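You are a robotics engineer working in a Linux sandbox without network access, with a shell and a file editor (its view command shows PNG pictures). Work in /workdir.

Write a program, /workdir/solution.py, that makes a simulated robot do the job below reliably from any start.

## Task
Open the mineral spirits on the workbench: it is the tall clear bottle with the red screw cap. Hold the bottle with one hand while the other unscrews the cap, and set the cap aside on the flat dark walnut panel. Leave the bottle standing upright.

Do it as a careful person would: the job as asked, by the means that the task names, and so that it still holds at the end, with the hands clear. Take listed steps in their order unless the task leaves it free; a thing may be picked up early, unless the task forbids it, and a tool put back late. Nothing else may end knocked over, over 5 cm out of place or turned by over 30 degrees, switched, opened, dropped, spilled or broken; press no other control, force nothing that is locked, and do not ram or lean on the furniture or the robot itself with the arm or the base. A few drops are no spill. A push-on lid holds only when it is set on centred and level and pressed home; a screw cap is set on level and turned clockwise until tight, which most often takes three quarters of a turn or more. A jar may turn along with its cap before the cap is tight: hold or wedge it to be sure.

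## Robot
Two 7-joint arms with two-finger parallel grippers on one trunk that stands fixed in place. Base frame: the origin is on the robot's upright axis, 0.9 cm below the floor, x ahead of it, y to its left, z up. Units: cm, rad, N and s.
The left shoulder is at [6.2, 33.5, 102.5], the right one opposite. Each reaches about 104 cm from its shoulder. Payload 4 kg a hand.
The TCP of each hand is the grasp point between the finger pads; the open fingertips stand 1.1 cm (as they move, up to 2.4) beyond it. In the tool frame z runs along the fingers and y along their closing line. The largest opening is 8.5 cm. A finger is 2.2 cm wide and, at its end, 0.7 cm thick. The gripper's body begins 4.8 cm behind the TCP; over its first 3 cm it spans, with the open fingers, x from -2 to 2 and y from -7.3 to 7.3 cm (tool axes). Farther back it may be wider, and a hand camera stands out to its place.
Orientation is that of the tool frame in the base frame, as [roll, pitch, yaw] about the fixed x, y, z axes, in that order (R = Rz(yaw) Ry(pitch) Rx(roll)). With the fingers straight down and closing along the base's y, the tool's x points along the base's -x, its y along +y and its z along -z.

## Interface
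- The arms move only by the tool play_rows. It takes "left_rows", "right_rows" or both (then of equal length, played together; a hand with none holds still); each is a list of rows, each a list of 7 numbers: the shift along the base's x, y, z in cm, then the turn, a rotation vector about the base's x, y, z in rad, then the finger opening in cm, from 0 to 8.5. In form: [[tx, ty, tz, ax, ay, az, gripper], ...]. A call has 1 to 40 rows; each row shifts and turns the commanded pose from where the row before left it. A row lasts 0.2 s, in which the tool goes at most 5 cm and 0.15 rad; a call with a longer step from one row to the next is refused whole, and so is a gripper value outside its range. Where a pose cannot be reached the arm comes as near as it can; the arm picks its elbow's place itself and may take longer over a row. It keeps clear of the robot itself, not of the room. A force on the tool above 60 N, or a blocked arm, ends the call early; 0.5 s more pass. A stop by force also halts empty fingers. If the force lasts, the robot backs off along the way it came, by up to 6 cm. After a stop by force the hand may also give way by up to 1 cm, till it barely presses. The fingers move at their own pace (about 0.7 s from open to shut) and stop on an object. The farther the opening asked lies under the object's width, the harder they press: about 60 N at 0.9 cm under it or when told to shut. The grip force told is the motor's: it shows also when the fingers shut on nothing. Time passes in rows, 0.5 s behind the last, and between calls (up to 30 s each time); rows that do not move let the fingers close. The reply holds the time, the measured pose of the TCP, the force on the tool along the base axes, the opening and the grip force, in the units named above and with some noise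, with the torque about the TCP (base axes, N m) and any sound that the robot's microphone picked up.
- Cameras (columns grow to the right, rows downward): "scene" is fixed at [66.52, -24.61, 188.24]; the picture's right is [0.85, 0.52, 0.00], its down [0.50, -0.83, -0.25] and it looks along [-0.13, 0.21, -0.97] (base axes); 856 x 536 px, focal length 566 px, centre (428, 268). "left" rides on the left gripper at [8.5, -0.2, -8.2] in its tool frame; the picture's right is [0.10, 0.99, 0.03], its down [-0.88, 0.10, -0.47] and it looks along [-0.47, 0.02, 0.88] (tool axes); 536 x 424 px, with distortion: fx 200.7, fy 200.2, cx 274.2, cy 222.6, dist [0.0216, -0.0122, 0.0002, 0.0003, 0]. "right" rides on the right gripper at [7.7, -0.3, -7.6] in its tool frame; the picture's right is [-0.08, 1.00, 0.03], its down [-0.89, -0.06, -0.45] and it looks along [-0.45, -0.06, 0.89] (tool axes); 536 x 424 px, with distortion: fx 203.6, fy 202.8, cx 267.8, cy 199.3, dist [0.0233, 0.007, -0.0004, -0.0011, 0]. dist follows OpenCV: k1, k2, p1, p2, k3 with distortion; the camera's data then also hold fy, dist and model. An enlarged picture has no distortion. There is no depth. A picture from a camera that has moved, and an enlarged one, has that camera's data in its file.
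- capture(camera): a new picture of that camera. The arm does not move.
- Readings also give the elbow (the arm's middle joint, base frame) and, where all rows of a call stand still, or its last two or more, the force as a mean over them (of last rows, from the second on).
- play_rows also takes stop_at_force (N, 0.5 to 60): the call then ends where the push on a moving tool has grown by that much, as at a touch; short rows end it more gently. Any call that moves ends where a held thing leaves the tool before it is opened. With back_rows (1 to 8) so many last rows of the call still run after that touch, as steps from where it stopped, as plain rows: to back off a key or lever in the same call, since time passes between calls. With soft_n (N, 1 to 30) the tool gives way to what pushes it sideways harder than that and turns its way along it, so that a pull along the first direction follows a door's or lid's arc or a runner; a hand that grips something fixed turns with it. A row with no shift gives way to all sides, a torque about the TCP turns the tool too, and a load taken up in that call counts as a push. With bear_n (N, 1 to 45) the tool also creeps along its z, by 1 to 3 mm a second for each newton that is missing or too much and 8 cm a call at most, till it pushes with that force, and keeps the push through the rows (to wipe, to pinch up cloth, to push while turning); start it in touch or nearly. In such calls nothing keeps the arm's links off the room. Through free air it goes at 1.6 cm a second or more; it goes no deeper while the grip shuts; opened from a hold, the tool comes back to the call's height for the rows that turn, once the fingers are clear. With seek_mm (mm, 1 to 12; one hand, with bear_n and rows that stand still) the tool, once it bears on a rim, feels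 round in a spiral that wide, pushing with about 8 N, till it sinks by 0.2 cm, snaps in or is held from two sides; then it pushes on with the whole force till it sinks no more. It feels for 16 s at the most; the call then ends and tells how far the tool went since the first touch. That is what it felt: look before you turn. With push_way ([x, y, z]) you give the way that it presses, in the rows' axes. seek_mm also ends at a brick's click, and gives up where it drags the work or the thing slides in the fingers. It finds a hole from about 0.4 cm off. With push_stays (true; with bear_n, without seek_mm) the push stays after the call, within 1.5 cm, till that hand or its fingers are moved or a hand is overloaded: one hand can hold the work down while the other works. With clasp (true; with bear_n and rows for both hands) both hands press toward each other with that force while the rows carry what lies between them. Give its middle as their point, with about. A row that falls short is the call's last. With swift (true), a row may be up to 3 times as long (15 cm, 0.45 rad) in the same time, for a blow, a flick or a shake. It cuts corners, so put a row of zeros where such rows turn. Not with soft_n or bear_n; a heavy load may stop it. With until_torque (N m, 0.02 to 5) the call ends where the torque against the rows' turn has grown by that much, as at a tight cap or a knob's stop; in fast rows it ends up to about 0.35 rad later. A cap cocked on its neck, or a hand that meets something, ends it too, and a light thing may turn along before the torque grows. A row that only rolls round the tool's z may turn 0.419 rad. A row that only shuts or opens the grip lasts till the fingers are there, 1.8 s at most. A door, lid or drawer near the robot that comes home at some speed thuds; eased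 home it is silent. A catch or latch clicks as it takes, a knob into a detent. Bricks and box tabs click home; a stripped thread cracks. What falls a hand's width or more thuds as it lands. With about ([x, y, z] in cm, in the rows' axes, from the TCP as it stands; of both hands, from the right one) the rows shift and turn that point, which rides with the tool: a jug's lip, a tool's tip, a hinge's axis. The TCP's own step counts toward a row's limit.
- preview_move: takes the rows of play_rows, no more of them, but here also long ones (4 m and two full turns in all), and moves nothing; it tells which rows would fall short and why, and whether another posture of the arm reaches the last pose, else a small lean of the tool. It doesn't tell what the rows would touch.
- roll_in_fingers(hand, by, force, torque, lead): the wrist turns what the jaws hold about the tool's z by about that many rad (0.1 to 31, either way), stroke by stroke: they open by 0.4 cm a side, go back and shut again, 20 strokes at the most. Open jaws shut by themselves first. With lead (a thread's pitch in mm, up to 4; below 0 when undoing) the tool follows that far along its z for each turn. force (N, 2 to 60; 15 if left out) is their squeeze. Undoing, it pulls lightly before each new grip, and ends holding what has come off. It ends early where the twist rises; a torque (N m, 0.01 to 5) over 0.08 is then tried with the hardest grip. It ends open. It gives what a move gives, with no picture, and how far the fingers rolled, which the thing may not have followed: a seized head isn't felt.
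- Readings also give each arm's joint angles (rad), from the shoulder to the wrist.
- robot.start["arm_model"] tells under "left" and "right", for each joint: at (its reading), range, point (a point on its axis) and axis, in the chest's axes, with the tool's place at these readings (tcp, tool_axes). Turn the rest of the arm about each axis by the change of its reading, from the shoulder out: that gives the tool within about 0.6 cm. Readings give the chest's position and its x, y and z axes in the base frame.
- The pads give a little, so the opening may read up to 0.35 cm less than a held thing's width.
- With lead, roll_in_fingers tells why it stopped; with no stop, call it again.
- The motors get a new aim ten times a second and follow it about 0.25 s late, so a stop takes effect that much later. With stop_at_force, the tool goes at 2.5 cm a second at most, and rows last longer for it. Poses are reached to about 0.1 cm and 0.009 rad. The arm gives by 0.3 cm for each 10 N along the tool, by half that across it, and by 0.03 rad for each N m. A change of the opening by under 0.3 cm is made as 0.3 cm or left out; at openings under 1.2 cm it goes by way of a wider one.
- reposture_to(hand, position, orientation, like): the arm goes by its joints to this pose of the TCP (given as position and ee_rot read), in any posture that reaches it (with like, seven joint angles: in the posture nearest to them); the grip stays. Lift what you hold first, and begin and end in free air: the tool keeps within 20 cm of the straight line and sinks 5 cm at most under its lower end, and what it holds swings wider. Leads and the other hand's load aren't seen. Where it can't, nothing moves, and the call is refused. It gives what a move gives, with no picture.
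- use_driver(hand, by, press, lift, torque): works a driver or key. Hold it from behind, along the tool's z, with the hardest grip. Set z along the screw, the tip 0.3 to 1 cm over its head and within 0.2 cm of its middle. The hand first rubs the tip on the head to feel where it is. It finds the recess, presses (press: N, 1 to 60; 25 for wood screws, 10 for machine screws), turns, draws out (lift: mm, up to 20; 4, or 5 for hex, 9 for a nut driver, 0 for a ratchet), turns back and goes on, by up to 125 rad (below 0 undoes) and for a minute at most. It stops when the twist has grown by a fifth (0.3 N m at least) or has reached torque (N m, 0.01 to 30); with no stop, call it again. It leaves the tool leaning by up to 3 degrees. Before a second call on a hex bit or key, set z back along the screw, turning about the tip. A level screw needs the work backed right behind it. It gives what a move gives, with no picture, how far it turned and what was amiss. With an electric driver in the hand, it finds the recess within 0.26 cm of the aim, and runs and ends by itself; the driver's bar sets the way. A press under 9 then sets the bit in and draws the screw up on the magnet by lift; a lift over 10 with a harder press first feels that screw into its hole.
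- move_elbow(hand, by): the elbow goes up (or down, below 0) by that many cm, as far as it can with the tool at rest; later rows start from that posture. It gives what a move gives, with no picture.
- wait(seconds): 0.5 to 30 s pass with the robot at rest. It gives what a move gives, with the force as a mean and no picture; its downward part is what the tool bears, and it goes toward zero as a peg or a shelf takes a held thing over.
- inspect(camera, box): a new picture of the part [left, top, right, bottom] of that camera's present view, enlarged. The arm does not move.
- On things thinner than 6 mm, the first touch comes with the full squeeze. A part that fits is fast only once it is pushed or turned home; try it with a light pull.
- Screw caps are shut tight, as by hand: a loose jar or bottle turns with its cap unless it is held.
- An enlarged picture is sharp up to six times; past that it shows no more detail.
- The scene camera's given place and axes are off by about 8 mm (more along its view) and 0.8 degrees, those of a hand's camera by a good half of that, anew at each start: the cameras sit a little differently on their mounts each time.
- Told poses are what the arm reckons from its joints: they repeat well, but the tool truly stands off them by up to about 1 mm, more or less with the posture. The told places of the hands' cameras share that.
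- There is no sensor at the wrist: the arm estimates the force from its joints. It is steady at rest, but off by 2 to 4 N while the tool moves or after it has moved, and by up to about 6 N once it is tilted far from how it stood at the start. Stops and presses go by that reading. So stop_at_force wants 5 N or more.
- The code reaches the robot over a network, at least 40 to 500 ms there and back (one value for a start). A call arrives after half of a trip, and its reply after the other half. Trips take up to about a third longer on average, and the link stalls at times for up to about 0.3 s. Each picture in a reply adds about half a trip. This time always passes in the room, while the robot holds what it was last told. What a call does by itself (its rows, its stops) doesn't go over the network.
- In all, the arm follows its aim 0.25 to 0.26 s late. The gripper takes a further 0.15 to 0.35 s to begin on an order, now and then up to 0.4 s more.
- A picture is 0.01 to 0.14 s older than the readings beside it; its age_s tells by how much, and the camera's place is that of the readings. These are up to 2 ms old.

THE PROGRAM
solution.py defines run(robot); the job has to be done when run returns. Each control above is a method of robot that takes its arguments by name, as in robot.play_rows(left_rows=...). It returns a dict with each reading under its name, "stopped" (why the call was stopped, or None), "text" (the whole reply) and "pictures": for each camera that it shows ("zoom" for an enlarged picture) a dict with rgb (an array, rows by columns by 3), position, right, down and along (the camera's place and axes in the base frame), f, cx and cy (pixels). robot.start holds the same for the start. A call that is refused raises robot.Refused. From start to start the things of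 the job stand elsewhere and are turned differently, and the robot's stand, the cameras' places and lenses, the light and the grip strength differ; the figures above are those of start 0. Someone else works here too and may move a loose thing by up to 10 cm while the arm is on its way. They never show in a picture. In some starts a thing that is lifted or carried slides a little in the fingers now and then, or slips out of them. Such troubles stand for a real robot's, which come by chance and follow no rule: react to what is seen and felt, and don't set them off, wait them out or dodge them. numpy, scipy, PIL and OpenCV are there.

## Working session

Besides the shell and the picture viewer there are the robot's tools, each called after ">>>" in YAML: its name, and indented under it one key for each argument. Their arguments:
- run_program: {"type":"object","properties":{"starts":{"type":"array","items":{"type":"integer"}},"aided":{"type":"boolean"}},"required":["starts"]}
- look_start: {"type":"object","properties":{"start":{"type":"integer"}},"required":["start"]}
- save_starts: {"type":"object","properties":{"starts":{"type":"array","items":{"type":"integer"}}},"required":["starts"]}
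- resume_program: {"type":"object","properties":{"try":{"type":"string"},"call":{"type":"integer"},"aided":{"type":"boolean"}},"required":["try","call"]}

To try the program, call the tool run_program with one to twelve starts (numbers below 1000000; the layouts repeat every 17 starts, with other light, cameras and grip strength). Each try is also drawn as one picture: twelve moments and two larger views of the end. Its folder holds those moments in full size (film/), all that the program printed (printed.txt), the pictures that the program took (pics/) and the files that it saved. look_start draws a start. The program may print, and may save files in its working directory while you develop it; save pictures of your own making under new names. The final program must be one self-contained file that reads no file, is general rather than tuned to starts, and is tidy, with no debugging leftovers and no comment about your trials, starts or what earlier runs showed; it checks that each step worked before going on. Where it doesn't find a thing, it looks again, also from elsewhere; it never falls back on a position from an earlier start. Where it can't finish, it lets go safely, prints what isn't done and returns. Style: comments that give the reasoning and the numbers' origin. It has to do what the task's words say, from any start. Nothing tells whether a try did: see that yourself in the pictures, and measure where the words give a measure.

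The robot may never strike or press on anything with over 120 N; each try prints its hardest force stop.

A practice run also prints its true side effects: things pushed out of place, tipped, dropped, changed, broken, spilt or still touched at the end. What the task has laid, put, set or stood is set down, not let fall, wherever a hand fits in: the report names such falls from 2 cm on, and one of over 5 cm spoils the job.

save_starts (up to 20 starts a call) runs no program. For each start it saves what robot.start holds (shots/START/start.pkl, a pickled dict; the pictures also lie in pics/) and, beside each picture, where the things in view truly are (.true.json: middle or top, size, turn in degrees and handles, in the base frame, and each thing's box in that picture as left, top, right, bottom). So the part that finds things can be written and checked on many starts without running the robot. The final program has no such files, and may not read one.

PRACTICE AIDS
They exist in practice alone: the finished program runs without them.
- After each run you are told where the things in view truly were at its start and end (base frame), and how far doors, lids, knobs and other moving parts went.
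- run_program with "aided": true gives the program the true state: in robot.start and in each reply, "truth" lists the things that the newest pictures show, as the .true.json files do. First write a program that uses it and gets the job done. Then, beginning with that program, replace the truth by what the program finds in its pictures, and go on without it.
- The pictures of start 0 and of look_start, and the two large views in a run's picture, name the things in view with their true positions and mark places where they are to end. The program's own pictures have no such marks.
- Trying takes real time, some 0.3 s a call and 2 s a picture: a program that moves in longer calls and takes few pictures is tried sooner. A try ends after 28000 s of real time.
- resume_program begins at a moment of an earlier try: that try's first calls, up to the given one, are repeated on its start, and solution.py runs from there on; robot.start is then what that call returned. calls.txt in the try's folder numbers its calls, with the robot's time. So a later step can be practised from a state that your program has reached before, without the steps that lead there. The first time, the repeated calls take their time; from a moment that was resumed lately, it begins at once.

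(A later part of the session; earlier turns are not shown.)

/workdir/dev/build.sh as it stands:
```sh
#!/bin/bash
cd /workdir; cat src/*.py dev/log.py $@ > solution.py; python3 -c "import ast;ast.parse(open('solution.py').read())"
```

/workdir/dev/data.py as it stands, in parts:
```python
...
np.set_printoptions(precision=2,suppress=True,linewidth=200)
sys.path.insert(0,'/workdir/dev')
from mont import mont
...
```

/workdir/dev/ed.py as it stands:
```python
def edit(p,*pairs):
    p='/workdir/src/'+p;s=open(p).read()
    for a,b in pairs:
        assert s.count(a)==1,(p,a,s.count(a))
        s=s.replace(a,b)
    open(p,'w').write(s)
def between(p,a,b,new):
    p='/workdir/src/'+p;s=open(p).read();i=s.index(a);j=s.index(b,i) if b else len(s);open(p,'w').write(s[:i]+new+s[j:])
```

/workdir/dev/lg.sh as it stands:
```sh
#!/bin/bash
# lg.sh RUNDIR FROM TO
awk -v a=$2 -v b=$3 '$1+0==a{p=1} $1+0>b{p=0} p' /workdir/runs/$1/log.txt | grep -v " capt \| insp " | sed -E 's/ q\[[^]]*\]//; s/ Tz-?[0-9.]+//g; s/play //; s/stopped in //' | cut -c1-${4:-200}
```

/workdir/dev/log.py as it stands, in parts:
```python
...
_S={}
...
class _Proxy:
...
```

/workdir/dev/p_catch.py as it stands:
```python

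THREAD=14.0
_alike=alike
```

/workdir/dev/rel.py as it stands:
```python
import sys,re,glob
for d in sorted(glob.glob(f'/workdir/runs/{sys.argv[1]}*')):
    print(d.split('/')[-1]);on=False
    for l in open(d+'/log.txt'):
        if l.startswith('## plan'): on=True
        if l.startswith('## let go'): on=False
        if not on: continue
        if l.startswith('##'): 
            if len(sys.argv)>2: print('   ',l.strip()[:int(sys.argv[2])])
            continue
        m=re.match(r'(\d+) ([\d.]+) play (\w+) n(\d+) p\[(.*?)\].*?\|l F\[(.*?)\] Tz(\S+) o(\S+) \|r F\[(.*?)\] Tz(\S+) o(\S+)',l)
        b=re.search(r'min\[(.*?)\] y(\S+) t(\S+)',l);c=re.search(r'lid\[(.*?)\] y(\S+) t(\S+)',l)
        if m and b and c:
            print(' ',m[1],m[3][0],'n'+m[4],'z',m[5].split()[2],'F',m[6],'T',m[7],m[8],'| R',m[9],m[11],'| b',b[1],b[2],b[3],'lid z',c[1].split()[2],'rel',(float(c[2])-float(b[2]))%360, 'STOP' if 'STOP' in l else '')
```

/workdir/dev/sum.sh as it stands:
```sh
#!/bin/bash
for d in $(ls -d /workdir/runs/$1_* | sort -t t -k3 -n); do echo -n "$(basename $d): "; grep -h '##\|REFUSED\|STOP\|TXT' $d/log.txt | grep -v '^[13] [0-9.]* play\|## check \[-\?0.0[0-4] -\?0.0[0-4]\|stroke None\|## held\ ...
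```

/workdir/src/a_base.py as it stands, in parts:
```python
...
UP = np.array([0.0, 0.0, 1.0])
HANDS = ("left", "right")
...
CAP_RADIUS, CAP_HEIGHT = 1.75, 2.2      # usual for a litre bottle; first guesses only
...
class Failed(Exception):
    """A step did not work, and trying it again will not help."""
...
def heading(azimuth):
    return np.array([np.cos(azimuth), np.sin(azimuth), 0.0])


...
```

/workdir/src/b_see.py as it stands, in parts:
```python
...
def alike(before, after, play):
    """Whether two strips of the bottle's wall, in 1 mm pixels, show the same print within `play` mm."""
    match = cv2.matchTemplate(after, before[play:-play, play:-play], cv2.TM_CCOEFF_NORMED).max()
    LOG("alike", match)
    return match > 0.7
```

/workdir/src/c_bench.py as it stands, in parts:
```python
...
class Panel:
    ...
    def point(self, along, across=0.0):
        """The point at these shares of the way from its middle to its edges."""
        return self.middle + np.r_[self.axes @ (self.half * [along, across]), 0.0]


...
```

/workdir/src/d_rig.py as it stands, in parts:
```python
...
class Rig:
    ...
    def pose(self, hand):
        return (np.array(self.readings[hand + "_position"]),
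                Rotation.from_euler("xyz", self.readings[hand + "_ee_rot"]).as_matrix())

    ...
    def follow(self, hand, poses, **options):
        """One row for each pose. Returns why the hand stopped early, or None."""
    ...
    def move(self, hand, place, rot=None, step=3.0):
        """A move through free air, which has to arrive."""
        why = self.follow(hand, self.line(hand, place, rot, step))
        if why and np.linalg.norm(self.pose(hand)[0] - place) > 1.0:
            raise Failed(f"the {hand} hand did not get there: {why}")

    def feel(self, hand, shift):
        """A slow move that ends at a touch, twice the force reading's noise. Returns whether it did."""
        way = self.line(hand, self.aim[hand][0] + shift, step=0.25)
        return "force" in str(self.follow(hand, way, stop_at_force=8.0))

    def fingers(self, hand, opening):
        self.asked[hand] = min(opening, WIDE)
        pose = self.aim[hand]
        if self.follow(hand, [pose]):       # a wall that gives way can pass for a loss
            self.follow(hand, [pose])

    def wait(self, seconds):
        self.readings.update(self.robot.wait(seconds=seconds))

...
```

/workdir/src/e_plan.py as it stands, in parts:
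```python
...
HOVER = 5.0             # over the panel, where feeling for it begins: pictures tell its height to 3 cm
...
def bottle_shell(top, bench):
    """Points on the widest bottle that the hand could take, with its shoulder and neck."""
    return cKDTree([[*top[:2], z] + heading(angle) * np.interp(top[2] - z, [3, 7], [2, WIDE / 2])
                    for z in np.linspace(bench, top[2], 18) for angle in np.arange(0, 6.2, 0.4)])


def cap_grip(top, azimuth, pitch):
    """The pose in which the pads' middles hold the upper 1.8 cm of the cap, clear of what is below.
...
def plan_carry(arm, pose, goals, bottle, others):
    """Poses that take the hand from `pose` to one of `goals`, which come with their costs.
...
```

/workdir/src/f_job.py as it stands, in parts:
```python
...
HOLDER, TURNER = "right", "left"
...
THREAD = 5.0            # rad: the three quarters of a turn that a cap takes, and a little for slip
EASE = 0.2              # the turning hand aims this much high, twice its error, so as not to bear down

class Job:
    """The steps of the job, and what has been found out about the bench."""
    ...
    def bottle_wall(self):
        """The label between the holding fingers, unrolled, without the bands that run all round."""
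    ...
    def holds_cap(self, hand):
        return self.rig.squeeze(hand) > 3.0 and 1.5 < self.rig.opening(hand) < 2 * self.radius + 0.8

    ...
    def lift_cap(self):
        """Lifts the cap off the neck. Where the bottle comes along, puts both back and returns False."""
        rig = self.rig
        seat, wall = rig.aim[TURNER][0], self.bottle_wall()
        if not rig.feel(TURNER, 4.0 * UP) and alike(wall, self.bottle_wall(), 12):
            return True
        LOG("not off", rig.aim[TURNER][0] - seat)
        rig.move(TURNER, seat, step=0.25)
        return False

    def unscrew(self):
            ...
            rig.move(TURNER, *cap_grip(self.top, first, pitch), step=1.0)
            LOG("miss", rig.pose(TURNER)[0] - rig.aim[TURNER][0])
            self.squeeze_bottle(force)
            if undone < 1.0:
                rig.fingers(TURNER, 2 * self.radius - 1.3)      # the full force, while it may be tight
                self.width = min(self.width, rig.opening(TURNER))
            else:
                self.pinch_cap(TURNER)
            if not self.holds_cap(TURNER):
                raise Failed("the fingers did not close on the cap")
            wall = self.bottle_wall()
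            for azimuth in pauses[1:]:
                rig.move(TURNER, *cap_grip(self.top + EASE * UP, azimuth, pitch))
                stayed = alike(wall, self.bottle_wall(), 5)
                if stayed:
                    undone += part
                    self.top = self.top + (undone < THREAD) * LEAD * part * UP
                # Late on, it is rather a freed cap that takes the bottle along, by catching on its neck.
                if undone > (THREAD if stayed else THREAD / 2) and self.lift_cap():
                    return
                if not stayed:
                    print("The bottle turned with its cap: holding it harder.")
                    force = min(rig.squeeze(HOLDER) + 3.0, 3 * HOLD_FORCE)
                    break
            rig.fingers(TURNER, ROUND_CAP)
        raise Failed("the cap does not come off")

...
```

>>> run_program:
  starts: [111,113,112,2]
  aided: true

```text
start 111: the program ran to its end; ended at 283 s after 193 calls; force stops 0; side effects: none; picture: runs/038_start111/film.png
truly, at the start (base frame, cm): mineral spirits middle [64.1, 6.0, 92.8], turned -62.0 degrees; walnut back panel middle [71.3, -17.9, 82.4], turned 79.0 degrees; lid middle [64.1, 6.0, 103.4], turned -8.0 degrees; vice screw bar middle [55.6, 21.7, 85.9], turned to 0.0 degrees (shut 0.0, open 200.0)
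truly, at the end (base frame, cm): mineral spirits middle [64.0, 5.6, 92.8], turned -78.0 degrees; walnut back panel middle [71.4, -17.9, 82.4], turned 79.0 degrees
truly, parts that move: vice screw bar turns from 0 (shut) to 200 (open) degrees: 0 at the start, 0 to 0 on the way, 0 at the end; vice jaw slides from 0 (shut) to 74 (open) mm: 0 at the start, 0 to 0 on the way, 0 at the end; water spray bottle trigger turns from 0 (shut) to 20 (open) degrees: -0 at the start, -0 to -0 on the way, -0 at the end; left workbench drawer slides from 0 (shut) to 357 (open) mm: 0 at the start, 0 to 0 on the way, 0 at the end
The cap is not set down on the panel yet: taking it up again.
Done: the bottle is open and its cap lies on the walnut panel.

start 113: the program ran to its end; ended at 193 s after 122 calls; force stops 0; side effects: none; picture: runs/038_start113/film.png
truly, at the start (base frame, cm): mineral spirits middle [96.0, -1.4, 102.0], turned 144.0 degrees; walnut back panel middle [75.4, -5.4, 90.5], turned 8.0 degrees; vice screw bar middle [54.4, 27.4, 94.2], turned to -0.0 degrees (shut 0.0, open 200.0); vice jaw middle [62.0, 27.5, 96.7], slid to -0.0 (shut 0.0, open 8.2)
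truly, at the end (base frame, cm): mineral spirits middle [95.0, -2.0, 102.0], turned 162.0 degrees; walnut back panel middle [75.4, -5.4, 90.5], turned 8.0 degrees; vice jaw middle [62.0, 27.5, 96.7], slid to -0.0 (shut 0.0, open 8.2); vice screw bar middle [54.4, 27.4, 94.2], turned to -0.0 degrees (shut 0.0, open 200.0)
truly, parts that move: vice screw bar turns from 0 (shut) to 200 (open) degrees: -0 at the start, -0 to -0 on the way, -0 at the end; vice jaw slides from 0 (shut) to 82 (open) mm: -0 at the start, -0 to -0 on the way, -0 at the end; water spray bottle trigger turns from 0 (shut) to 20 (open) degrees: -0 at the start, -0 to -0 on the way, -0 at the end; left workbench drawer slides from 0 (shut) to 395 (open) mm: 0 at the start, 0 to 0 on the way, 0 at the end
Done: the bottle is open and its cap lies on the walnut panel.

start 112: the program ran to its end; ended at 178 s after 125 calls; force stops 0; side effects: none; picture: runs/038_start112/film.png
truly, at the start (base frame, cm): mineral spirits middle [84.3, 10.6, 93.3], turned -170.0 degrees; walnut back panel middle [71.8, -19.2, 82.8], turned 17.0 degrees; vice screw bar middle [51.1, 27.9, 86.2], turned to 0.0 degrees (shut 0.0, open 200.0); vice jaw middle [58.0, 28.6, 88.5], slid to 0.0 (shut 0.0, open 7.5)
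truly, at the end (base frame, cm): mineral spirits middle [84.3, 10.9, 93.3], turned -131.0 degrees; walnut back panel middle [71.8, -19.2, 82.8], turned 17.0 degrees
truly, parts that move: vice screw bar turns from 0 (shut) to 200 (open) degrees: 0 at the start, 0 to 0 on the way, 0 at the end; vice jaw slides from 0 (shut) to 75 (open) mm: 0 at the start, 0 to 0 on the way, 0 at the end; water spray bottle trigger turns from 0 (shut) to 20 (open) degrees: -0 at the start, -0 to -0 on the way, -0 at the end; left workbench drawer slides from 0 (shut) to 361 (open) mm: 0 at the start, 0 to 0 on the way, 0 at the end; right workbench drawer slides from 0 (shut) to 361 (open) mm: 0 at the start, 0 to 0 on the way, 0 at the end
Done: the bottle is open and its cap lies on the walnut panel.

start 2: the program ran to its end; ended at 184 s after 120 calls; force stops 0; side effects: none; picture: runs/038_start2/film.png
truly, at the start (base frame, cm): mineral spirits middle [95.2, 10.5, 105.3], turned -84.0 degrees; walnut back panel middle [74.8, -17.9, 93.4], turned 10.0 degrees; vice screw bar middle [53.1, 31.9, 97.3], turned to 0.0 degrees (shut 0.0, open 200.0); vice jaw middle [61.0, 32.2, 99.9], slid to 0.0 (shut 0.0, open 8.5)
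truly, at the end (base frame, cm): mineral spirits middle [94.2, 10.0, 105.3], turned -63.0 degrees; walnut back panel middle [74.8, -17.9, 93.4], turned 10.0 degrees; vice jaw middle [61.0, 32.2, 99.9], slid to 0.0 (shut 0.0, open 8.5); vice screw bar middle [53.1, 31.9, 97.3], turned to 0.0 degrees (shut 0.0, open 200.0)
truly, parts that move: vice screw bar turns from 0 (shut) to 200 (open) degrees: 0 at the start, 0 to 0 on the way, 0 at the end; vice jaw slides from 0 (shut) to 85 (open) mm: 0 at the start, 0 to 0 on the way, 0 at the end; water spray bottle trigger turns from 0 (shut) to 20 (open) degrees: -0 at the start, -0 to -0 on the way, -0 at the end; left workbench drawer slides from 0 (shut) to 408 (open) mm: 0 at the start, 0 to 0 on the way, 0 at the end
Done: the bottle is open and its cap lies on the walnut panel.
```

```bash
cd /workdir && for s in 111 113 112 2; do python3 dev/rel.py 038_start$s | tail -7; grep -h '## miss' runs/038_start$s/log.txt | cut -c9- | tr '\n' ' '; grep -h '## alike' runs/038_start$s/log.txt | cut -c10- | tr '\n' ' '; echo; done; dev/sum.sh 038 | grep start111 | sed 's/.*alike//'
```

```text
  141 l n1 z 105.12 F 0 -2 2 T 0.15 3.17/27 | R 4 2 2 6.67/5 | b 64.1 5.8 92.9 -68 1 lid z 103.7 rel 195.0 
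  143 l n3 z 105.23 F 0 0 1 T -0.09 3.17/27 | R 4 1 2 6.67/5 | b 64.1 5.7 92.9 -68 1 lid z 103.8 rel 213.0 
  145 l n3 z 105.33 F 0 1 1 T -0.12 3.17/27 | R 3 0 2 6.67/5 | b 64.1 5.7 92.9 -68 1 lid z 103.9 rel 230.0 
  147 l n3 z 105.27 F -2 -2 1 T 0.30 3.17/28 | R 3 1 1 6.63/1 | b 64.0 5.5 92.9 -75 2 lid z 103.9 rel 254.0 
  150 l n17 z 109.44 F -1 0 0 T -0.12 3.17/27 | R 2 2 0 6.63/1 | b 64.0 5.6 92.8 -78 0 lid z 108.1 rel 257.0 
  152 r n1 z 92.15 F -1 0 0 T -0.10 3.17/27 | R 3 2 2 8.51/0 | b 64.0 5.6 92.8 -78 0 lid z 108.0 rel 257.0 
  153 r n17 z 92.18 F -1 0 0 T -0.11 3.17/27 | R 3 2 1 8.51/0 | b 64.0 5.6 92.8 -78 0 lid z 108.0 rel 257.0 
[0.07 -0.04 0.02] [-0.04 0.02 0.04] [-0.06 0.02 0.11] [-0.05 0.05 0.09] [-0.02 0.02 0.10] [0.00 0.06 -0.05] [0.04 0.09 -0.00] [0.04 0.13 0.06] [-0.05 0.09 0.06] [0.02 0.02 0.10] 0.98 0.99 0.97 0.98 0.98 0.97 0.97 0.95 0.94 0.99 0.97 0.96 0.99 0.97 0.94 0.99 0.95 0.82 0.98 0.98 0.97 0.99 0.99 0.97 0.97 0.98 0.92 0.99 0.99 0.60 0.84 
  95 l n1 z 114.74 F 6 -1 0 T -0.45 3.47/24 | R 1 3 3 6.98/8 | b 96.0 -1.4 102.0 146 0 lid z 114.0 rel 270.0 
  97 l n3 z 114.80 F 4 0 0 T -0.40 3.47/24 | R 1 2 2 6.98/9 | b 95.7 -1.6 102.0 154 0 lid z 114.0 rel 273.0 STOP
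  98 l n1 z 114.78 F 0 -1 -2 T -0.74 3.47/24 | R 5 2 1 6.98/9 | b 95.8 -1.6 102.0 154 1 lid z 114.0 rel 274.0 
  100 l n3 z 114.83 F -1 -3 -2 T -0.93 3.51/25 | R 8 4 1 7.06/13 | b 95.5 -1.9 102.0 164 2 lid z 114.0 rel 274.0 
  103 l n17 z 119.07 F 6 -1 0 T -0.12 3.47/25 | R 0 2 1 7.06/12 | b 95.6 -1.8 102.1 162 3 lid z 118.3 rel 278.0 
  105 r n1 z 99.74 F 6 -1 0 T -0.11 3.47/25 | R 2 2 0 8.50/0 | b 95.1 -2.0 102.0 162 0 lid z 118.3 rel 278.0 
  106 r n16 z 99.77 F 6 -1 0 T -0.10 3.47/25 | R 2 4 0 8.50/0 | b 95.0 -2.0 102.0 162 0 lid z 118.3 rel 278.0 
[0.04 -0.01 0.15] [-0.07 -0.14 0.21] [0.01 -0.04 0.00] [-0.04 0.02 -0.10] [-0.06 -0.01 0.04] [-0.07 -0.02 -0.13] 0.99 0.98 0.99 0.99 0.99 0.99 1.00 0.99 0.99 1.00 0.99 0.99 1.00 0.99 0.99 0.89 0.45 0.97 
  98 l n9 z 105.78 F -2 3 0 T -0.15 5.80/0 | R 2 2 1 6.48/6 | b 84.2 10.8 93.3 -157 0 lid z 104.2 rel 293.0 
  99 l n1 z 105.75 F -2 3 0 T -0.10 3.20/20 | R 3 2 1 6.48/6 | b 84.2 10.8 93.3 -157 0 lid z 104.2 rel 293.0 
  101 l n3 z 105.80 F -2 0 -1 T -0.21 3.20/20 | R 2 3 1 6.56/8 | b 84.1 10.8 93.3 -145 0 lid z 104.2 rel 293.0 
  103 l n3 z 105.82 F -2 1 -3 T -0.10 3.20/21 | R 2 4 2 6.44/6 | b 84.2 10.9 93.3 -131 0 lid z 104.3 rel 296.0 
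  106 l n17 z 110.13 F -1 1 -3 T -0.30 3.20/20 | R 3 3 1 6.48/7 | b 84.3 10.9 93.3 -131 0 lid z 108.6 rel 296.0 
  108 r n1 z 92.67 F -1 1 -3 T -0.30 3.20/20 | R 2 3 1 8.52/0 | b 84.3 10.9 93.3 -131 0 lid z 108.5 rel 296.0 
  109 r n17 z 92.61 F -1 1 -3 T -0.28 3.20/20 | R 3 2 0 8.52/0 | b 84.3 10.9 93.3 -131 0 lid z 108.5 rel 296.0 
[-0.06 -0.03 -0.05] [-0.05 0.06 0.03] [-0.01 0.08 0.01] [-0.05 0.04 0.14] [0.02 0.16 0.10] [-0.06 0.10 0.14] 0.99 0.99 0.98 1.00 1.00 0.97 0.99 0.98 0.99 0.99 0.99 0.98 1.00 0.99 0.85 0.85 0.69 0.97 
  93 l n1 z 118.93 F -3 -1 0 T -0.58 3.64/27 | R 1 3 -2 7.31/10 | b 95.1 10.5 105.3 -76 1 lid z 117.7 rel 281.0 
  95 l n3 z 118.99 F -4 -2 0 T -1.51 3.64/25 | R 2 2 0 7.31/10 | b 94.8 10.5 105.3 -72 1 lid z 117.7 rel 282.0 
  97 l n3 z 119.02 F -2 -2 -1 T -0.23 3.60/24 | R -1 2 -2 7.31/10 | b 94.7 10.5 105.4 -65 2 lid z 117.8 rel 281.0 STOP
  98 l n2 z 119.02 F -5 -2 0 T -1.11 3.60/24 | R 4 3 -2 7.31/9 | b 94.6 10.2 105.4 -61 2 lid z 117.8 rel 282.0 
  101 l n17 z 122.89 F -1 -1 -1 T -0.28 3.60/25 | R -3 1 -1 7.31/10 | b 94.6 10.3 105.4 -62 3 lid z 121.6 rel 284.0 
  103 r n1 z 104.08 F -1 -1 -1 T -0.29 3.60/24 | R -2 2 -2 8.47/0 | b 94.2 10.0 105.3 -63 0 lid z 121.7 rel 285.0 
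  104 r n17 z 104.22 F -1 -1 -1 T -0.33 3.60/24 | R -2 2 -1 8.47/0 | b 94.2 10.0 105.3 -63 0 lid z 121.7 rel 285.0 
[-0.06 -0.00 0.01] [-0.08 -0.03 0.07] [-0.07 0.02 0.14] [-0.11 0.16 0.09] [-0.05 0.09 0.14] [-0.01 0.16 0.17] 0.99 0.99 0.93 0.98 0.97 0.92 0.99 0.98 0.92 0.98 0.98 0.93 0.98 0.97 0.71 0.94 0.64 0.94 
 0.84;panel 0.66 [71.50 -17.50 83.35] [13.00 7.02];159 212.7 play left STOP stopped in row 28 (left hand): the held thing left the tool; the commanded pose is now the measured one;carried stopped in row 28 (left hand): the held thing left the tool; the commanded pose is now the measured one;loose [[78.88 -18.81 87.81]];panel 0.67 [72.00 -17.50 83.35] [13.00 7.02];edge -6.00;pick right 0.19 1.10;fit [79.23 -20.33 84.76] [-0.20 0.14 -0.47] 1.66 0.02;touch 85.91;touch 85.91;loose [[72.44 -16.94 85.98]];panel 0.66 [72.00 -17.50 83.35] [13.00 7.02];edge -6.39;The cap is not set down on the panel yet: taking it up again.
```

```bash
cd /workdir && grep -h "## plan\|## fit\|## check" runs/038_start112/log.txt | tail -4; python3 dev/rel.py 038_start112 | tail -19 | head -13; sed -n 96,100p runs/038_start112/calls.txt | cut -c1-120; cat > dev/p_var.py <<'EOF'

def run(robot):
    _S['f']=open('log.txt','w');_S['n']=0
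    r=robot.wait(seconds=.5)
    class R(Rig):
        def __init__(s):
            s.robot=_Proxy(robot);s.readings=dict(r);s.aim={h:s.pose(h) for h in HANDS};s.asked={'left':5.8,'right':6.9}
    rig=R();p0,r0=rig.aim['left'];f=r0[:,2];az=np.arctan2(f[1],f[0]);pitch=-np.arcsin(f[2])
    top=p0-cap_grip(np.zeros(3),az,pitch)[0];print(top,az,pitch)
    def T():
        t={x['name']:x for x in rig.readings['truth']};return t['mineral spirits'],t['lid']
    def grip(a,tip,dz):
        p,rot=cap_grip(top+dz*UP,a,pitch)
        if tip: p=top+dz*UP + 0.3 * heading(a) - 1.8 * UP - rot @ [-1.1, 0.0, 2.2]
        return p,rot
    for full,tip,ease in VAR:
        rig.move('left',*grip(az,tip,0));rig.fingers('left',1.9 if full else W-.4)
        b0,l0=T()
        rig.follow('left',[grip(az+.1*k,tip,ease) for k in (1,2,3)])
        b,l=T();w=lambda a:(a+180)%360-180
        print(full,tip,ease,'rel',(l0['yaw']-b0['yaw'])%360,'lid',w(l['yaw']-l0['yaw']),'bottle',w(b['yaw']-b0['yaw']),b['centre'],b['tilt'],l0['centre'],l['centre'],l['tilt'],np.round(rig.readings['left_ft_force']))
        rig.fingers('left',5.8)
W=3.2
VAR=[(1,1,0),(1,0,0),(0,1,0),(0,0,0),(1,1,-.2),(1,1,.5),(0,0,.5),(1,1,.2),(0,0,.2)]*2
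EOF
dev/build.sh dev/p_var.py
```

```text
## check [-0.01 0.01 0.00] 0.01
## check [-0.01 -0.00 0.00] 0.01
## check [-0.10 0.10 0.00] 0.01
## plan 0.60 -0.73 0.17
  78 l n9 z 105.66 F -4 2 0 T 0.06 5.80/0 | R 2 1 1 6.53/8 | b 84.2 10.8 93.3 -166 0 lid z 104.2 rel 199.0 
  79 l n1 z 105.56 F -2 3 1 T -0.05 3.20/20 | R 2 2 1 6.53/8 | b 84.2 10.8 93.3 -166 0 lid z 104.2 rel 199.0 
  81 l n3 z 105.60 F -2 2 -2 T -0.13 3.20/20 | R 2 0 1 6.53/7 | b 84.2 10.8 93.3 -166 0 lid z 104.2 rel 216.0 
  83 l n3 z 105.62 F -3 2 -3 T -0.15 3.20/20 | R 2 1 2 6.53/6 | b 84.2 10.8 93.3 -165 0 lid z 104.2 rel 232.0 
  85 l n3 z 105.65 F -3 2 -6 T -0.59 3.20/20 | R 3 2 2 6.53/7 | b 84.2 10.7 93.3 -165 0 lid z 104.2 rel 249.0 
  87 l n1 z 105.72 F -2 1 0 T -0.17 5.80/0 | R 4 1 1 6.53/7 | b 84.2 10.8 93.3 -165 0 lid z 104.2 rel 249.0 
  88 l n9 z 105.68 F -3 2 -1 T -0.04 5.80/0 | R 3 1 1 6.53/7 | b 84.2 10.8 93.3 -165 0 lid z 104.2 rel 250.0 
  89 l n1 z 105.70 F -3 1 1 T -0.20 3.20/20 | R 4 1 1 6.53/7 | b 84.2 10.8 93.3 -165 0 lid z 104.2 rel 250.0 
  91 l n3 z 105.73 F -1 1 -2 T 0.00 3.20/19 | R 2 1 1 6.53/7 | b 84.2 10.8 93.3 -164 0 lid z 104.2 rel 266.0 
  93 l n3 z 106.00 F -4 3 0 T -0.18 3.20/20 | R 2 2 1 6.53/8 | b 84.2 10.7 93.3 -164 0 lid z 104.5 rel 283.0 
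  95 l n3 z 105.76 F -3 1 -5 T -0.48 3.20/20 | R 4 2 2 6.48/7 | b 84.2 10.8 93.3 -156 0 lid z 104.2 rel 292.0 
  97 l n1 z 105.99 F -3 2 0 T -0.38 5.80/0 | R 2 2 1 6.48/7 | b 84.2 10.8 93.3 -157 0 lid z 104.2 rel 294.0 
  98 l n9 z 105.78 F -2 3 0 T -0.15 5.80/0 | R 2 2 1 6.48/6 | b 84.2 10.8 93.3 -157 0 lid z 104.2 rel 293.0 
96 123.7 s capture
97 125.0 s play_rows
98 127.5 s play_rows
99 129.7 s play_rows
100 129.8 s capture
```

>>> resume_program:
  try: "038_start112"
  call: 98
  aided: true

```text
start 112: the program ran to its end; ended at 232 s after 73 calls; force stops 0; side effects: white spirit is still touched; picture: runs/039_start112/film.png
truly, at the start (base frame, cm): mineral spirits middle [84.3, 10.6, 93.3], turned -170.0 degrees; walnut back panel middle [71.8, -19.2, 82.8], turned 17.0 degrees; vice screw bar middle [51.1, 27.9, 86.2], turned to 0.0 degrees (shut 0.0, open 200.0); vice jaw middle [58.0, 28.6, 88.5], slid to 0.0 (shut 0.0, open 7.5)
truly, at the end (base frame, cm): mineral spirits middle [84.1, 10.4, 93.3], turned 29.0 degrees; walnut back panel middle [71.8, -19.2, 82.8], turned 17.0 degrees; lid middle [84.1, 10.4, 104.2], turned -25.0 degrees; brush cup middle [85.5, 26.4, 86.7], turned -7.0 degrees; glue bottle middle [102.8, 6.4, 89.9], turned -68.0 degrees; dowel tin middle [98.5, -2.2, 84.1], turned 22.0 degrees; left workbench drawer middle [78.1, 3.4, 70.5], slid to 0.0 (shut 0.0, open 36.1); water spray bottle middle [107.5, 20.6, 92.4], turned -68.0 degrees; water spray bottle trigger middle [106.5, 23.3, 98.8], turned to -0.0 degrees (shut 0.0, open 20.0); vice jaw middle [58.0, 28.6, 88.5], slid to 0.0 (shut 0.0, open 7.5); vice screw bar middle [51.1, 27.9, 86.2], turned to 0.0 degrees (shut 0.0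, open 200.0); adjustable wrench middle [113.4, 38.6, 82.3], turned -91.0 degrees; paint brush middle [111.7, -20.6, 82.7], turned 45.0 degrees
truly, parts that move: vice screw bar turns from 0 (shut) to 200 (open) degrees: 0 at the start, 0 to 0 on the way, 0 at the end; vice jaw slides from 0 (shut) to 75 (open) mm: 0 at the start, 0 to 0 on the way, 0 at the end; left workbench drawer slides from 0 (shut) to 361 (open) mm: 0 at the start, 0 to 0 on the way, 0 at the end; water spray bottle trigger turns from 0 (shut) to 20 (open) degrees: -0 at the start, -0 to -0 on the way, -0 at the end
[ 84.08876165  10.8640273  105.41138704] -0.7274024244608304 0.5987711361719873
1 1 0 rel 293.0 lid 13.0 bottle 12.0 [84.2, 10.8, 93.3] 0 [84.2, 10.8, 104.2] [84.2, 10.8, 104.2] 0 [-4.  1.  1.]
1 0 0 rel 293.0 lid 16.0 bottle 15.0 [84.2, 10.8, 93.3] 0 [84.2, 10.7, 104.2] [84.2, 10.8, 104.2] 0 [-4.  3.  1.]
0 1 0 rel 294.0 lid 13.0 bottle 14.0 [84.1, 10.7, 93.3] 0 [84.2, 10.8, 104.2] [84.1, 10.7, 104.2] 0 [-3.  1. -0.]
0 0 0 rel 294.0 lid 14.0 bottle 14.0 [84.2, 10.8, 93.3] 0 [84.2, 10.7, 104.2] [84.2, 10.8, 104.2] 0 [-2.  1.  0.]
1 1 -0.2 rel 293.0 lid 11.0 bottle 11.0 [84.1, 10.7, 93.3] 0 [84.2, 10.7, 104.2] [84.1, 10.7, 104.2] 0 [-2.  2.  2.]
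1 1 0.5 rel 293.0 lid 16.0 bottle 6.0 [84.1, 10.6, 93.3] 0 [84.2, 10.7, 104.2] [84.2, 10.7, 104.6] 0 [-3.  1.  1.]
0 0 0.5 rel 309.0 lid 13.0 bottle 6.0 [84.1, 10.6, 93.3] 0 [84.2, 10.7, 104.3] [84.2, 10.8, 104.8] 0 [-3.  0. -2.]
1 1 0.2 rel 315.0 lid 16.0 bottle 16.0 [84.1, 10.7, 93.3] 0 [84.2, 10.6, 104.2] [84.2, 10.7, 104.3] 0 [-3.  2. -4.]
0 0 0.2 rel 314.0 lid 7.0 bottle 6.0 [84.0, 10.7, 93.3] 0 [84.2, 10.6, 104.2] [84.0, 10.7, 104.3] 0 [-2. -0. -1.]
1 1 0 rel 315.0 lid 14.0 bottle 14.0 [84.1, 10.6, 93.3] 0 [84.2, 10.6, 104.2] [84.1, 10.7, 104.3] 0 [-5.  2.  0.]
1 0 0 rel 315.0 lid 12.0 bottle 12.0 [84.1, 10.6, 93.3] 0 [84.1, 10.6, 104.2] [84.1, 10.6, 104.2] 0 [-4.  1.  1.]
0 1 0 rel 314.0 lid 6.0 bottle 5.0 [84.1, 10.7, 93.3] 0 [84.2, 10.6, 104.2] [84.0, 10.7, 104.3] 0 [-0.  1.  2.]
0 0 0 rel 315.0 lid 15.0 bottle 15.0 [84.1, 10.5, 93.3] 0 [84.2, 10.6, 104.2] [84.1, 10.5, 104.3] 0 [-3. -0.  0.]
1 1 -0.2 rel 315.0 lid 9.0 bottle 9.0 [84.1, 10.6, 93.3] 0 [84.1, 10.5, 104.3] [84.1, 10.6, 104.2] 0 [-4.  2.  4.]
1 1 0.5 rel 315.0 lid 14.0 bottle 14.0 [84.1, 10.7, 93.3] 0 [84.1, 10.6, 104.2] [84.0, 10.7, 104.3] 0 [-2.  1. -6.]
0 0 0.5 rel 303.0 lid 16.0 bottle 16.0 [84.0, 10.5, 93.3] 0 [84.2, 10.5, 104.2] [84.1, 10.5, 104.3] 0 [-4.  0. -4.]
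1 1 0.2 rel 306.0 lid 6.0 bottle 6.0 [84.0, 10.5, 93.3] 0 [84.2, 10.4, 104.3] [84.0, 10.6, 104.3] 0 [-3.  2. -3.]
0 0 0.2 rel 306.0 lid 4.0 bottle 3.0 [84.0, 10.6, 93.3] 0 [84.1, 10.5, 104.3] [84.0, 10.7, 104.3] 0 [-2. -0. -2.]
```

```bash
cd /workdir && cat > /tmp/e1.py <<'EOF'
import sys;sys.path.insert(0,'/workdir/dev')
from ed import *
edit('f_job.py',('EASE = 0.2              # the turning hand aims this much high, twice its error, so as not to bear down',
 '''# A freed cap that is turned while half lifted catches on the thread again. So the turning
# hand sinks by a little more than its own error, which keeps the cap on its seat with 2 N.
SINK = 0.15'''),
 ('self.top + EASE * UP','self.top - SINK * UP'))
EOF
python3 /tmp/e1.py; dev/build.sh dev/p_catch.py; sed -i 's/(undone < THREAD) \* LEAD/(undone < 5) * LEAD/; s/else THREAD \/ 2/else 2.5/; s/^THREAD=14.0/THREAD=9.0/' solution.py
```

```text
(no output)
```

>>> run_program:
  starts: [113,112,2]
  aided: true

```text
start 113: the program ran to its end; ended at 269 s after 193 calls; force stops 0; side effects: none; picture: runs/040_start113/film.png
truly, at the start (base frame, cm): mineral spirits middle [96.0, -1.4, 102.0], turned 144.0 degrees; walnut back panel middle [75.4, -5.4, 90.5], turned 8.0 degrees; vice screw bar middle [54.4, 27.4, 94.2], turned to -0.0 degrees (shut 0.0, open 200.0); vice jaw middle [62.0, 27.5, 96.7], slid to -0.0 (shut 0.0, open 8.2)
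truly, at the end (base frame, cm): mineral spirits middle [96.0, -1.3, 102.0], turned 147.0 degrees; walnut back panel middle [75.4, -5.4, 90.5], turned 8.0 degrees; vice jaw middle [62.0, 27.5, 96.7], slid to -0.0 (shut 0.0, open 8.2); vice screw bar middle [54.4, 27.4, 94.2], turned to -0.0 degrees (shut 0.0, open 200.0)
truly, parts that move: vice screw bar turns from 0 (shut) to 200 (open) degrees: -0 at the start, -0 to -0 on the way, -0 at the end; vice jaw slides from 0 (shut) to 82 (open) mm: -0 at the start, -0 to -0 on the way, -0 at the end; water spray bottle trigger turns from 0 (shut) to 20 (open) degrees: -0 at the start, -0 to -0 on the way, -0 at the end; left workbench drawer slides from 0 (shut) to 395 (open) mm: 0 at the start, 0 to 0 on the way, 0 at the end
Done: the bottle is open and its cap lies on the walnut panel.

start 112: the program ran to its end; ended at 220 s after 167 calls; force stops 0; side effects: none; picture: runs/040_start112/film.png
truly, at the start (base frame, cm): mineral spirits middle [84.3, 10.6, 93.3], turned -170.0 degrees; walnut back panel middle [71.8, -19.2, 82.8], turned 17.0 degrees; vice screw bar middle [51.1, 27.9, 86.2], turned to 0.0 degrees (shut 0.0, open 200.0); vice jaw middle [58.0, 28.6, 88.5], slid to 0.0 (shut 0.0, open 7.5)
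truly, at the end (base frame, cm): mineral spirits middle [84.2, 10.9, 93.3], turned -160.0 degrees; walnut back panel middle [71.8, -19.2, 82.8], turned 17.0 degrees
truly, parts that move: vice screw bar turns from 0 (shut) to 200 (open) degrees: 0 at the start, 0 to 0 on the way, 0 at the end; vice jaw slides from 0 (shut) to 75 (open) mm: 0 at the start, 0 to 0 on the way, 0 at the end; water spray bottle trigger turns from 0 (shut) to 20 (open) degrees: -0 at the start, -0 to -0 on the way, -0 at the end; left workbench drawer slides from 0 (shut) to 361 (open) mm: 0 at the start, 0 to 0 on the way, 0 at the end
Done: the bottle is open and its cap lies on the walnut panel.

start 2: the program ran to its end; ended at 261 s after 188 calls; force stops 0; side effects: none; picture: runs/040_start2/film.png
truly, at the start (base frame, cm): mineral spirits middle [95.2, 10.5, 105.3], turned -84.0 degrees; walnut back panel middle [74.8, -17.9, 93.4], turned 10.0 degrees; vice screw bar middle [53.1, 31.9, 97.3], turned to 0.0 degrees (shut 0.0, open 200.0); vice jaw middle [61.0, 32.2, 99.9], slid to 0.0 (shut 0.0, open 8.5)
truly, at the end (base frame, cm): mineral spirits middle [95.3, 10.6, 105.3], turned -86.0 degrees; walnut back panel middle [74.8, -17.9, 93.4], turned 10.0 degrees; vice jaw middle [61.0, 32.2, 99.9], slid to 0.0 (shut 0.0, open 8.5); vice screw bar middle [53.1, 31.9, 97.3], turned to 0.0 degrees (shut 0.0, open 200.0)
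truly, parts that move: vice screw bar turns from 0 (shut) to 200 (open) degrees: 0 at the start, 0 to 0 on the way, 0 at the end; vice jaw slides from 0 (shut) to 85 (open) mm: 0 at the start, 0 to 0 on the way, 0 at the end; water spray bottle trigger turns from 0 (shut) to 20 (open) degrees: -0 at the start, -0 to -0 on the way, -0 at the end; left workbench drawer slides from 0 (shut) to 408 (open) mm: 0 at the start, 0 to 0 on the way, 0 at the end
The cap is not set down on the panel yet: taking it up again.
Done: the bottle is open and its cap lies on the walnut panel.
```

```bash
cd /workdir && sed -i "s/\\\\|stroke None/\\\\|stroke None\\\\|## miss\\\\|## alike 0.9\\\\|## alike 1/" dev/sum.sh && dev/sum.sh 040; python3 dev/rel.py 040_start112 | grep "n3\|n17" | cut -d'|' -f1,3 | sed -n '1,6p;14,40p'; python3 dev/rel.py 040_start2 | grep "n3\|n17" | cut -d'|' -f1,3 | tail -12
```

```text
040_start2: panel 0.67 [75.00 -17.50 93.44] [15.00 8.10];survey [94.88 10.70 117.94] 92.44 [];fit [95.05 10.31 118.53] [0.40 -0.34 0.47] 1.66 0.02;check [0.07 0.08 0.00] 0.01;plan 0.30 -0.70 0.20;alike 0.89;alike 0.87;147 reposture_to right REFUSED it found no way there; nothing moved;148 reposture_to right REFUSED it found no way there; nothing moved;149 reposture_to right REFUSED it found no way there; nothing moved;panel 0.75 [75.50 -17.50 93.44] [15.00 8.10];154 199.4 play left TXT heard: thud;carried stopped in row 29 (left hand): the held thing left the tool; the commanded pose is now the measured one;loose [[72.60 -15.52 97.67]];panel 0.66 [75.00 -17.50 93.44] [15.00 8.10];edge -6.08;pick right 0.26 1.10;fit [72.95 -16.30 97.14] [-0.16 -0.44 0.72] 1.76 0.01;touch 97.85;touch 97.86;loose [[75.16 -17.10 97.21]];panel 0.68 [75.00 -18.00 93.44] [15.00 8.10];edge -7.79;The cap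 is not set down on the panel yet: taking it up again.
Done: the bottle is open and its cap lies on the walnut panel.

040_start112: panel 0.61 [72.00 -18.50 83.60] [13.00 7.02];survey [84.76 11.14 105.10] 82.60 [];fit [84.25 10.65 105.02] [-0.28 -0.20 -0.32] 1.59 0.04;check [-0.17 0.18 0.00] 0.01;plan 0.60 -0.73 0.17;panel 0.49 [73.00 -18.00 83.60] [13.00 7.02];touch 86.39;touch 86.38;loose [[73.10 -17.76 86.54]];panel 0.67 [72.50 -18.00 83.60] [13.00 7.02];edge -6.39;Done: the bottle is open and its cap lies on the walnut panel.

040_start113: panel 0.65 [76.00 -5.50 88.41] [15.00 8.10];survey [96.92 -1.52 113.41] 87.41 [];fit [95.94 -1.31 114.87] [-0.02 0.21 0.92] 1.56 0.03;check [0.03 0.06 0.00] 0.01;plan 0.25 -0.71 -0.01;panel 0.54 [76.50 -5.00 88.41] [15.00 8.10];touch 93.58;touch 93.57;loose [[77.04 -5.05 92.45]];panel 0.67 [76.50 -5.50 88.41] [15.00 8.10];edge -7.49;Done: the bottle is open and its cap lies on the walnut panel.

  51 l n3 z 105.37 F -5 0 3 T -0.22 3.16/21 | b 84.2 10.8 93.3 -167 0 lid z 104.0 rel 63.0 
  53 l n3 z 105.41 F -4 0 3 T -0.11 3.16/21 | b 84.2 10.9 93.3 -167 0 lid z 104.1 rel 80.0 
  55 l n3 z 105.42 F -6 0 3 T -0.26 3.16/21 | b 84.2 10.9 93.3 -167 0 lid z 104.1 rel 97.0 
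  61 l n3 z 105.45 F -2 2 2 T -0.08 3.16/21 | b 84.2 10.9 93.3 -166 0 lid z 104.1 rel 114.0 
  63 l n3 z 105.50 F -4 1 2 T -0.08 3.16/20 | b 84.2 10.9 93.3 -166 0 lid z 104.1 rel 131.0 
  65 l n3 z 105.51 F -3 0 3 T -0.28 3.16/20 | b 84.2 10.9 93.3 -166 0 lid z 104.1 rel 148.0 
  93 l n3 z 105.73 F -4 1 3 T -0.14 3.20/20 | b 84.3 10.9 93.3 -161 0 lid z 104.3 rel 282.0 
  95 l n3 z 105.77 F -3 0 4 T -0.15 3.20/20 | b 84.3 11.0 93.3 -161 0 lid z 104.3 rel 299.0 
  101 l n3 z 105.75 F -4 1 0 T -0.02 3.20/21 | b 84.2 10.9 93.3 -160 0 lid z 104.3 rel 316.0 
  103 l n3 z 105.71 F -2 1 3 T -0.06 3.20/20 | b 84.2 11.0 93.3 -160 0 lid z 104.3 rel 333.0 
  105 l n3 z 105.75 F -2 0 4 T -0.12 3.20/20 | b 84.2 11.0 93.3 -160 0 lid z 104.3 rel 350.0 
  111 l n3 z 105.86 F -1 1 2 T -0.19 3.20/20 | b 84.2 11.0 93.3 -160 0 lid z 104.2 rel 7.0 
  113 l n3 z 105.88 F -4 1 4 T -0.34 3.20/20 | b 84.3 11.0 93.3 -160 0 lid z 104.3 rel 24.0 
  115 l n3 z 105.89 F -2 -1 2 T -0.24 3.20/20 | b 84.2 11.0 93.3 -160 0 lid z 104.3 rel 41.0 
  121 l n3 z 105.86 F -3 3 2 T -0.25 3.20/20 | b 84.2 11.0 93.3 -160 0 lid z 104.3 rel 58.0 
  123 l n3 z 105.86 F -3 0 4 T -0.24 3.20/20 | b 84.2 11.0 93.3 -160 0 lid z 104.3 rel 76.0 
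  125 l n3 z 105.87 F -2 -1 3 T -0.19 3.20/20 | b 84.2 11.0 93.3 -160 0 lid z 104.3 rel 93.0 
  131 l n3 z 105.87 F -2 2 3 T -0.25 3.16/20 | b 84.2 11.0 93.3 -160 0 lid z 104.3 rel 109.0 
  133 l n3 z 105.87 F -4 0 2 T -0.15 3.16/20 | b 84.3 11.0 93.3 -160 0 lid z 104.3 rel 126.0 
  135 l n3 z 105.88 F -4 -1 2 T -0.09 3.16/20 | b 84.2 11.0 93.3 -160 0 lid z 104.3 rel 143.0 
  141 l n3 z 105.94 F -2 1 3 T -0.35 3.16/20 | b 84.2 11.0 93.3 -160 0 lid z 104.3 rel 161.0 
  143 l n3 z 105.94 F -2 1 2 T -0.37 3.16/20 | b 84.2 11.1 93.3 -160 1 lid z 104.3 rel 178.0 
  145 l n3 z 105.96 F -2 -2 3 T 0.06 3.16/21 | b 84.2 11.0 93.3 -160 0 lid z 104.3 rel 195.0 
  148 l n17 z 109.84 F -3 1 0 T -0.19 3.16/20 | b 84.2 11.0 93.3 -160 0 lid z 108.1 rel 195.0 
  151 r n17 z 92.64 F -3 1 0 T -0.20 3.16/20 | b 84.2 10.9 93.3 -160 0 lid z 108.1 rel 195.0 
  109 l n3 z 118.95 F -1 -2 3 T -0.30 3.64/27 | b 95.3 10.6 105.3 -86 0 lid z 117.7 rel 30.0 
  115 l n3 z 118.95 F -1 -1 3 T -0.43 3.64/27 | b 95.3 10.7 105.3 -86 0 lid z 117.7 rel 47.0 
  117 l n3 z 118.94 F -1 -1 3 T -0.43 3.64/27 | b 95.3 10.6 105.3 -86 0 lid z 117.7 rel 64.0 
  119 l n3 z 118.97 F -2 -2 2 T -0.18 3.64/27 | b 95.3 10.7 105.3 -86 0 lid z 117.7 rel 81.0 
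  125 l n3 z 118.96 F -1 -1 3 T -0.14 3.64/27 | b 95.3 10.6 105.3 -86 0 lid z 117.7 rel 100.0 
  127 l n3 z 118.99 F -2 -2 3 T -0.27 3.64/27 | b 95.3 10.7 105.3 -86 0 lid z 117.7 rel 116.0 
  129 l n3 z 119.05 F -2 -1 3 T -0.43 3.64/27 | b 95.3 10.6 105.3 -86 0 lid z 117.7 rel 134.0 
  135 l n3 z 119.02 F -3 -1 3 T -0.26 3.64/27 | b 95.3 10.7 105.3 -86 0 lid z 117.7 rel 151.0 
  137 l n3 z 119.07 F -3 -2 2 T -0.04 3.64/27 | b 95.3 10.7 105.3 -86 0 lid z 117.7 rel 168.0 
  139 l n3 z 119.08 F -1 -3 2 T -0.12 3.64/26 | b 95.3 10.7 105.3 -86 1 lid z 117.7 rel 185.0 
  142 l n17 z 122.91 F -1 -1 0 T -0.29 3.64/27 | b 95.3 10.6 105.3 -86 0 lid z 121.5 rel 185.0 
  145 r n17 z 104.22 F -1 -1 0 T -0.26 3.64/26 | b 95.3 10.6 105.3 -86 0 lid z 121.5 rel 185.0 
```

```bash
cd /workdir && dev/lg.sh 040_start2 142 158 230; dev/lg.sh 038_start111 157 161 230; python3 dev/rel.py 040_start112 | head -8 | tail -5| cut -c1-60; grep -h "left the tool" runs/0[123]*/log.txt | grep "(left hand)" | grep -v "^##" | sed -E 's/ q\[.*STOP//' | cut -c1-120
```

```text
142 179.6 left n17 p[94.67 10.61 122.91] |l F[-1 -1 0] o3.64/27 |r F[-5 2 -1] o7.28/7 min[95.3 10.6 105.3] y-86 t0 lid[95.5 10.9 121.5] y99 t0
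## alike 0.97
144 181.0 right n1 p[95.02 10.32 104.24] |l F[0 -1 0] o3.64/26 |r F[-4 2 -1] o8.53/0 min[95.3 10.6 105.3] y-86 t0 lid[95.5 10.8 121.5] y99 t0
145 185.0 right n17 p[86.57 0.67 104.22] |l F[-1 -1 0] o3.64/26 |r F[-1 1 -2] o8.53/0 min[95.3 10.6 105.3] y-86 t0 lid[95.5 10.8 121.5] y99 t0
## let go
146 187.4 right n9 p[86.54 0.65 129.06] |l F[0 0 -1] o3.64/27 |r F[-2 3 -1] o8.53/0 min[95.3 10.6 105.3] y-86 t0 lid[95.5 10.8 121.5] y99 t0
147 reposture_to right REFUSED it found no way there; nothing moved
148 reposture_to right REFUSED it found no way there; nothing moved
149 reposture_to right REFUSED it found no way there; nothing moved
150 192.5 right n20 p[48.13 -41.92 134.01] |l F[-1 -1 -1] o3.64/27 |r F[-1 2 -1] o8.53/0 min[95.3 10.6 105.3] y-86 t0 lid[95.5 10.8 121.5] y99 t0
## panel 0.75 [75.50 -17.50 93.44] [15.00 8.10]
154 199.4 left n30 p[75.32 -17.34 103.75] |l F[1 0 -1] o3.26/0 |r F[-1 2 -1] o8.53/0 min[95.3 10.6 105.3] y-86 t0 lid[72.9 -16.1 95.6] y98 t180 STOP row 29 (left hand): the held thing left the tool; the commanded pose is now the m
## carried row 29 (left hand): the held thing left the tool; the commanded pose is now the measured one
155 201.9 left n9 p[75.36 -17.28 129.00] |l F[0 0 0] o3.26/0 |r F[0 2 -1] o8.53/0 min[95.3 10.6 105.3] y-86 t0 lid[73.1 -16.3 95.6] y98 t180
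156 205.1 repo left n0 p[49.93 23.98 136.00] |l F[1 0 1] o3.26/0 |r F[-1 1 -1] o8.53/0 min[95.3 10.6 105.3] y-86 t0
157 211.8 repo right n0 p[50.04 -24.03 136.01] |l F[-1 0 1] o3.26/0 |r F[-1 1 -2] o8.53/0 min[95.3 10.6 105.3] y-86 t0
## panel 0.66 [71.50 -17.50 83.35] [13.00 7.02]
159 212.7 left n30 p[71.44 -17.49 93.84] |l F[2 1 0] o2.71/0 |r F[0 0 -1] o8.51/0 min[64.0 5.6 92.8] y-78 t0 lid[79.4 -20.5 84.4] y-8 t177 STOP row 28 (left hand): the held thing left the tool; the commanded pose is now the measur
## carried row 28 (left hand): the held thing left the tool; the commanded pose is now the measured one
160 216.5 left n12 p[71.44 -17.44 129.17] |l F[1 0 1] o2.71/0 |r F[0 0 -1] o8.51/0 min[64.0 5.6 92.8] y-78 t0
161 226.5 repo left n0 p[49.98 23.95 136.02] |l F[0 -1 1] o2.71/0 |r F[0 0 -1] o8.51/0 min[64.0 5.6 92.8] y-78 t0
  49 l n1 z 105.34 F -4 2 0 T 0.11 3.16/21 | R 2 0 1 6.53/8 
  51 l n3 z 105.37 F -5 0 3 T -0.22 3.16/21 | R 3 0 2 6.53/8
  53 l n3 z 105.41 F -4 0 3 T -0.11 3.16/21 | R 4 1 2 6.53/7
  55 l n3 z 105.42 F -6 0 3 T -0.26 3.16/21 | R 3 1 2 6.53/8
  57 l n1 z 105.21 F -4 2 0 T -0.34 5.80/0 | R 1 0 2 6.53/8 
71 152.5 play left n30 p[75.15 -24.76 111.42] stopped in row 23 (left hand): the held thing left the tool; the commanded
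78 165.5 play left n30 p[83.43 -12.20 119.86] stopped in row 11 (left hand): the held thing left the tool; the commanded
78 154.1 play left n30 p[73.65 -24.75 102.67] stopped in row 30 (left hand): the held thing left the tool; the commanded
159 212.7 play left n30 p[71.44 -17.49 93.84] stopped in row 28 (left hand): the held thing left the tool; the commanded
```

```bash
cd /workdir && cat > /tmp/e1.py <<'EOF'
import sys;sys.path.insert(0,'/workdir/dev')
from ed import *
edit('f_job.py',
('''Lifts the cap off the neck. Where the bottle comes along, puts both back and returns False."""''',
 '''Lifts the cap off the neck. Where it stays, or the bottle comes too, goes back and returns False."""'''),
('''        if not rig.feel(TURNER, 4.0 * UP) and alike(wall, self.bottle_wall(), 12):
''','''        resisted = rig.feel(TURNER, 4.0 * UP)
        if not resisted and self.holds_cap(TURNER) and alike(wall, self.bottle_wall(), 12):
'''),
('''        rig.move(TURNER, seat, step=0.25)
''','''        if self.holds_cap(TURNER):
            rig.move(TURNER, seat, step=0.25)
'''),
('''            if not self.holds_cap(TURNER):
                raise Failed("the fingers did not close on the cap")
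''','''            if not self.holds_cap(TURNER):
                if undone > THREAD / 2:     # it slipped as it was lifted; the next step looks for it
                    return
                raise Failed("the fingers did not close on the cap")
'''))
EOF
python3 /tmp/e1.py; cat > dev/p_drop.py <<'EOF'

_carry=Job.carry_cap
def _drop(self,hand):
    if _S.get('dropped'): return _carry(self,hand)
    _S['dropped']=1;rig=self.rig
    goals = [(self.panel.point(0) + (1.0 + CAP_HEIGHT + HOVER) * UP, 0)]
    way=plan_carry(rig.arm[hand], rig.aim[hand], goals, bottle_shell(self.top, self.bench), self.others)
    k=int(self.top[0]*100)%14+2
    rig.follow(hand,way[:k]);rig.asked[hand]=4.5;rig.follow(hand,way[k:k+6]);print('dropped at row',k)
    return False
Job.carry_cap=_drop
EOF
dev/build.sh dev/p_drop.py
```

```text
(no output)
```

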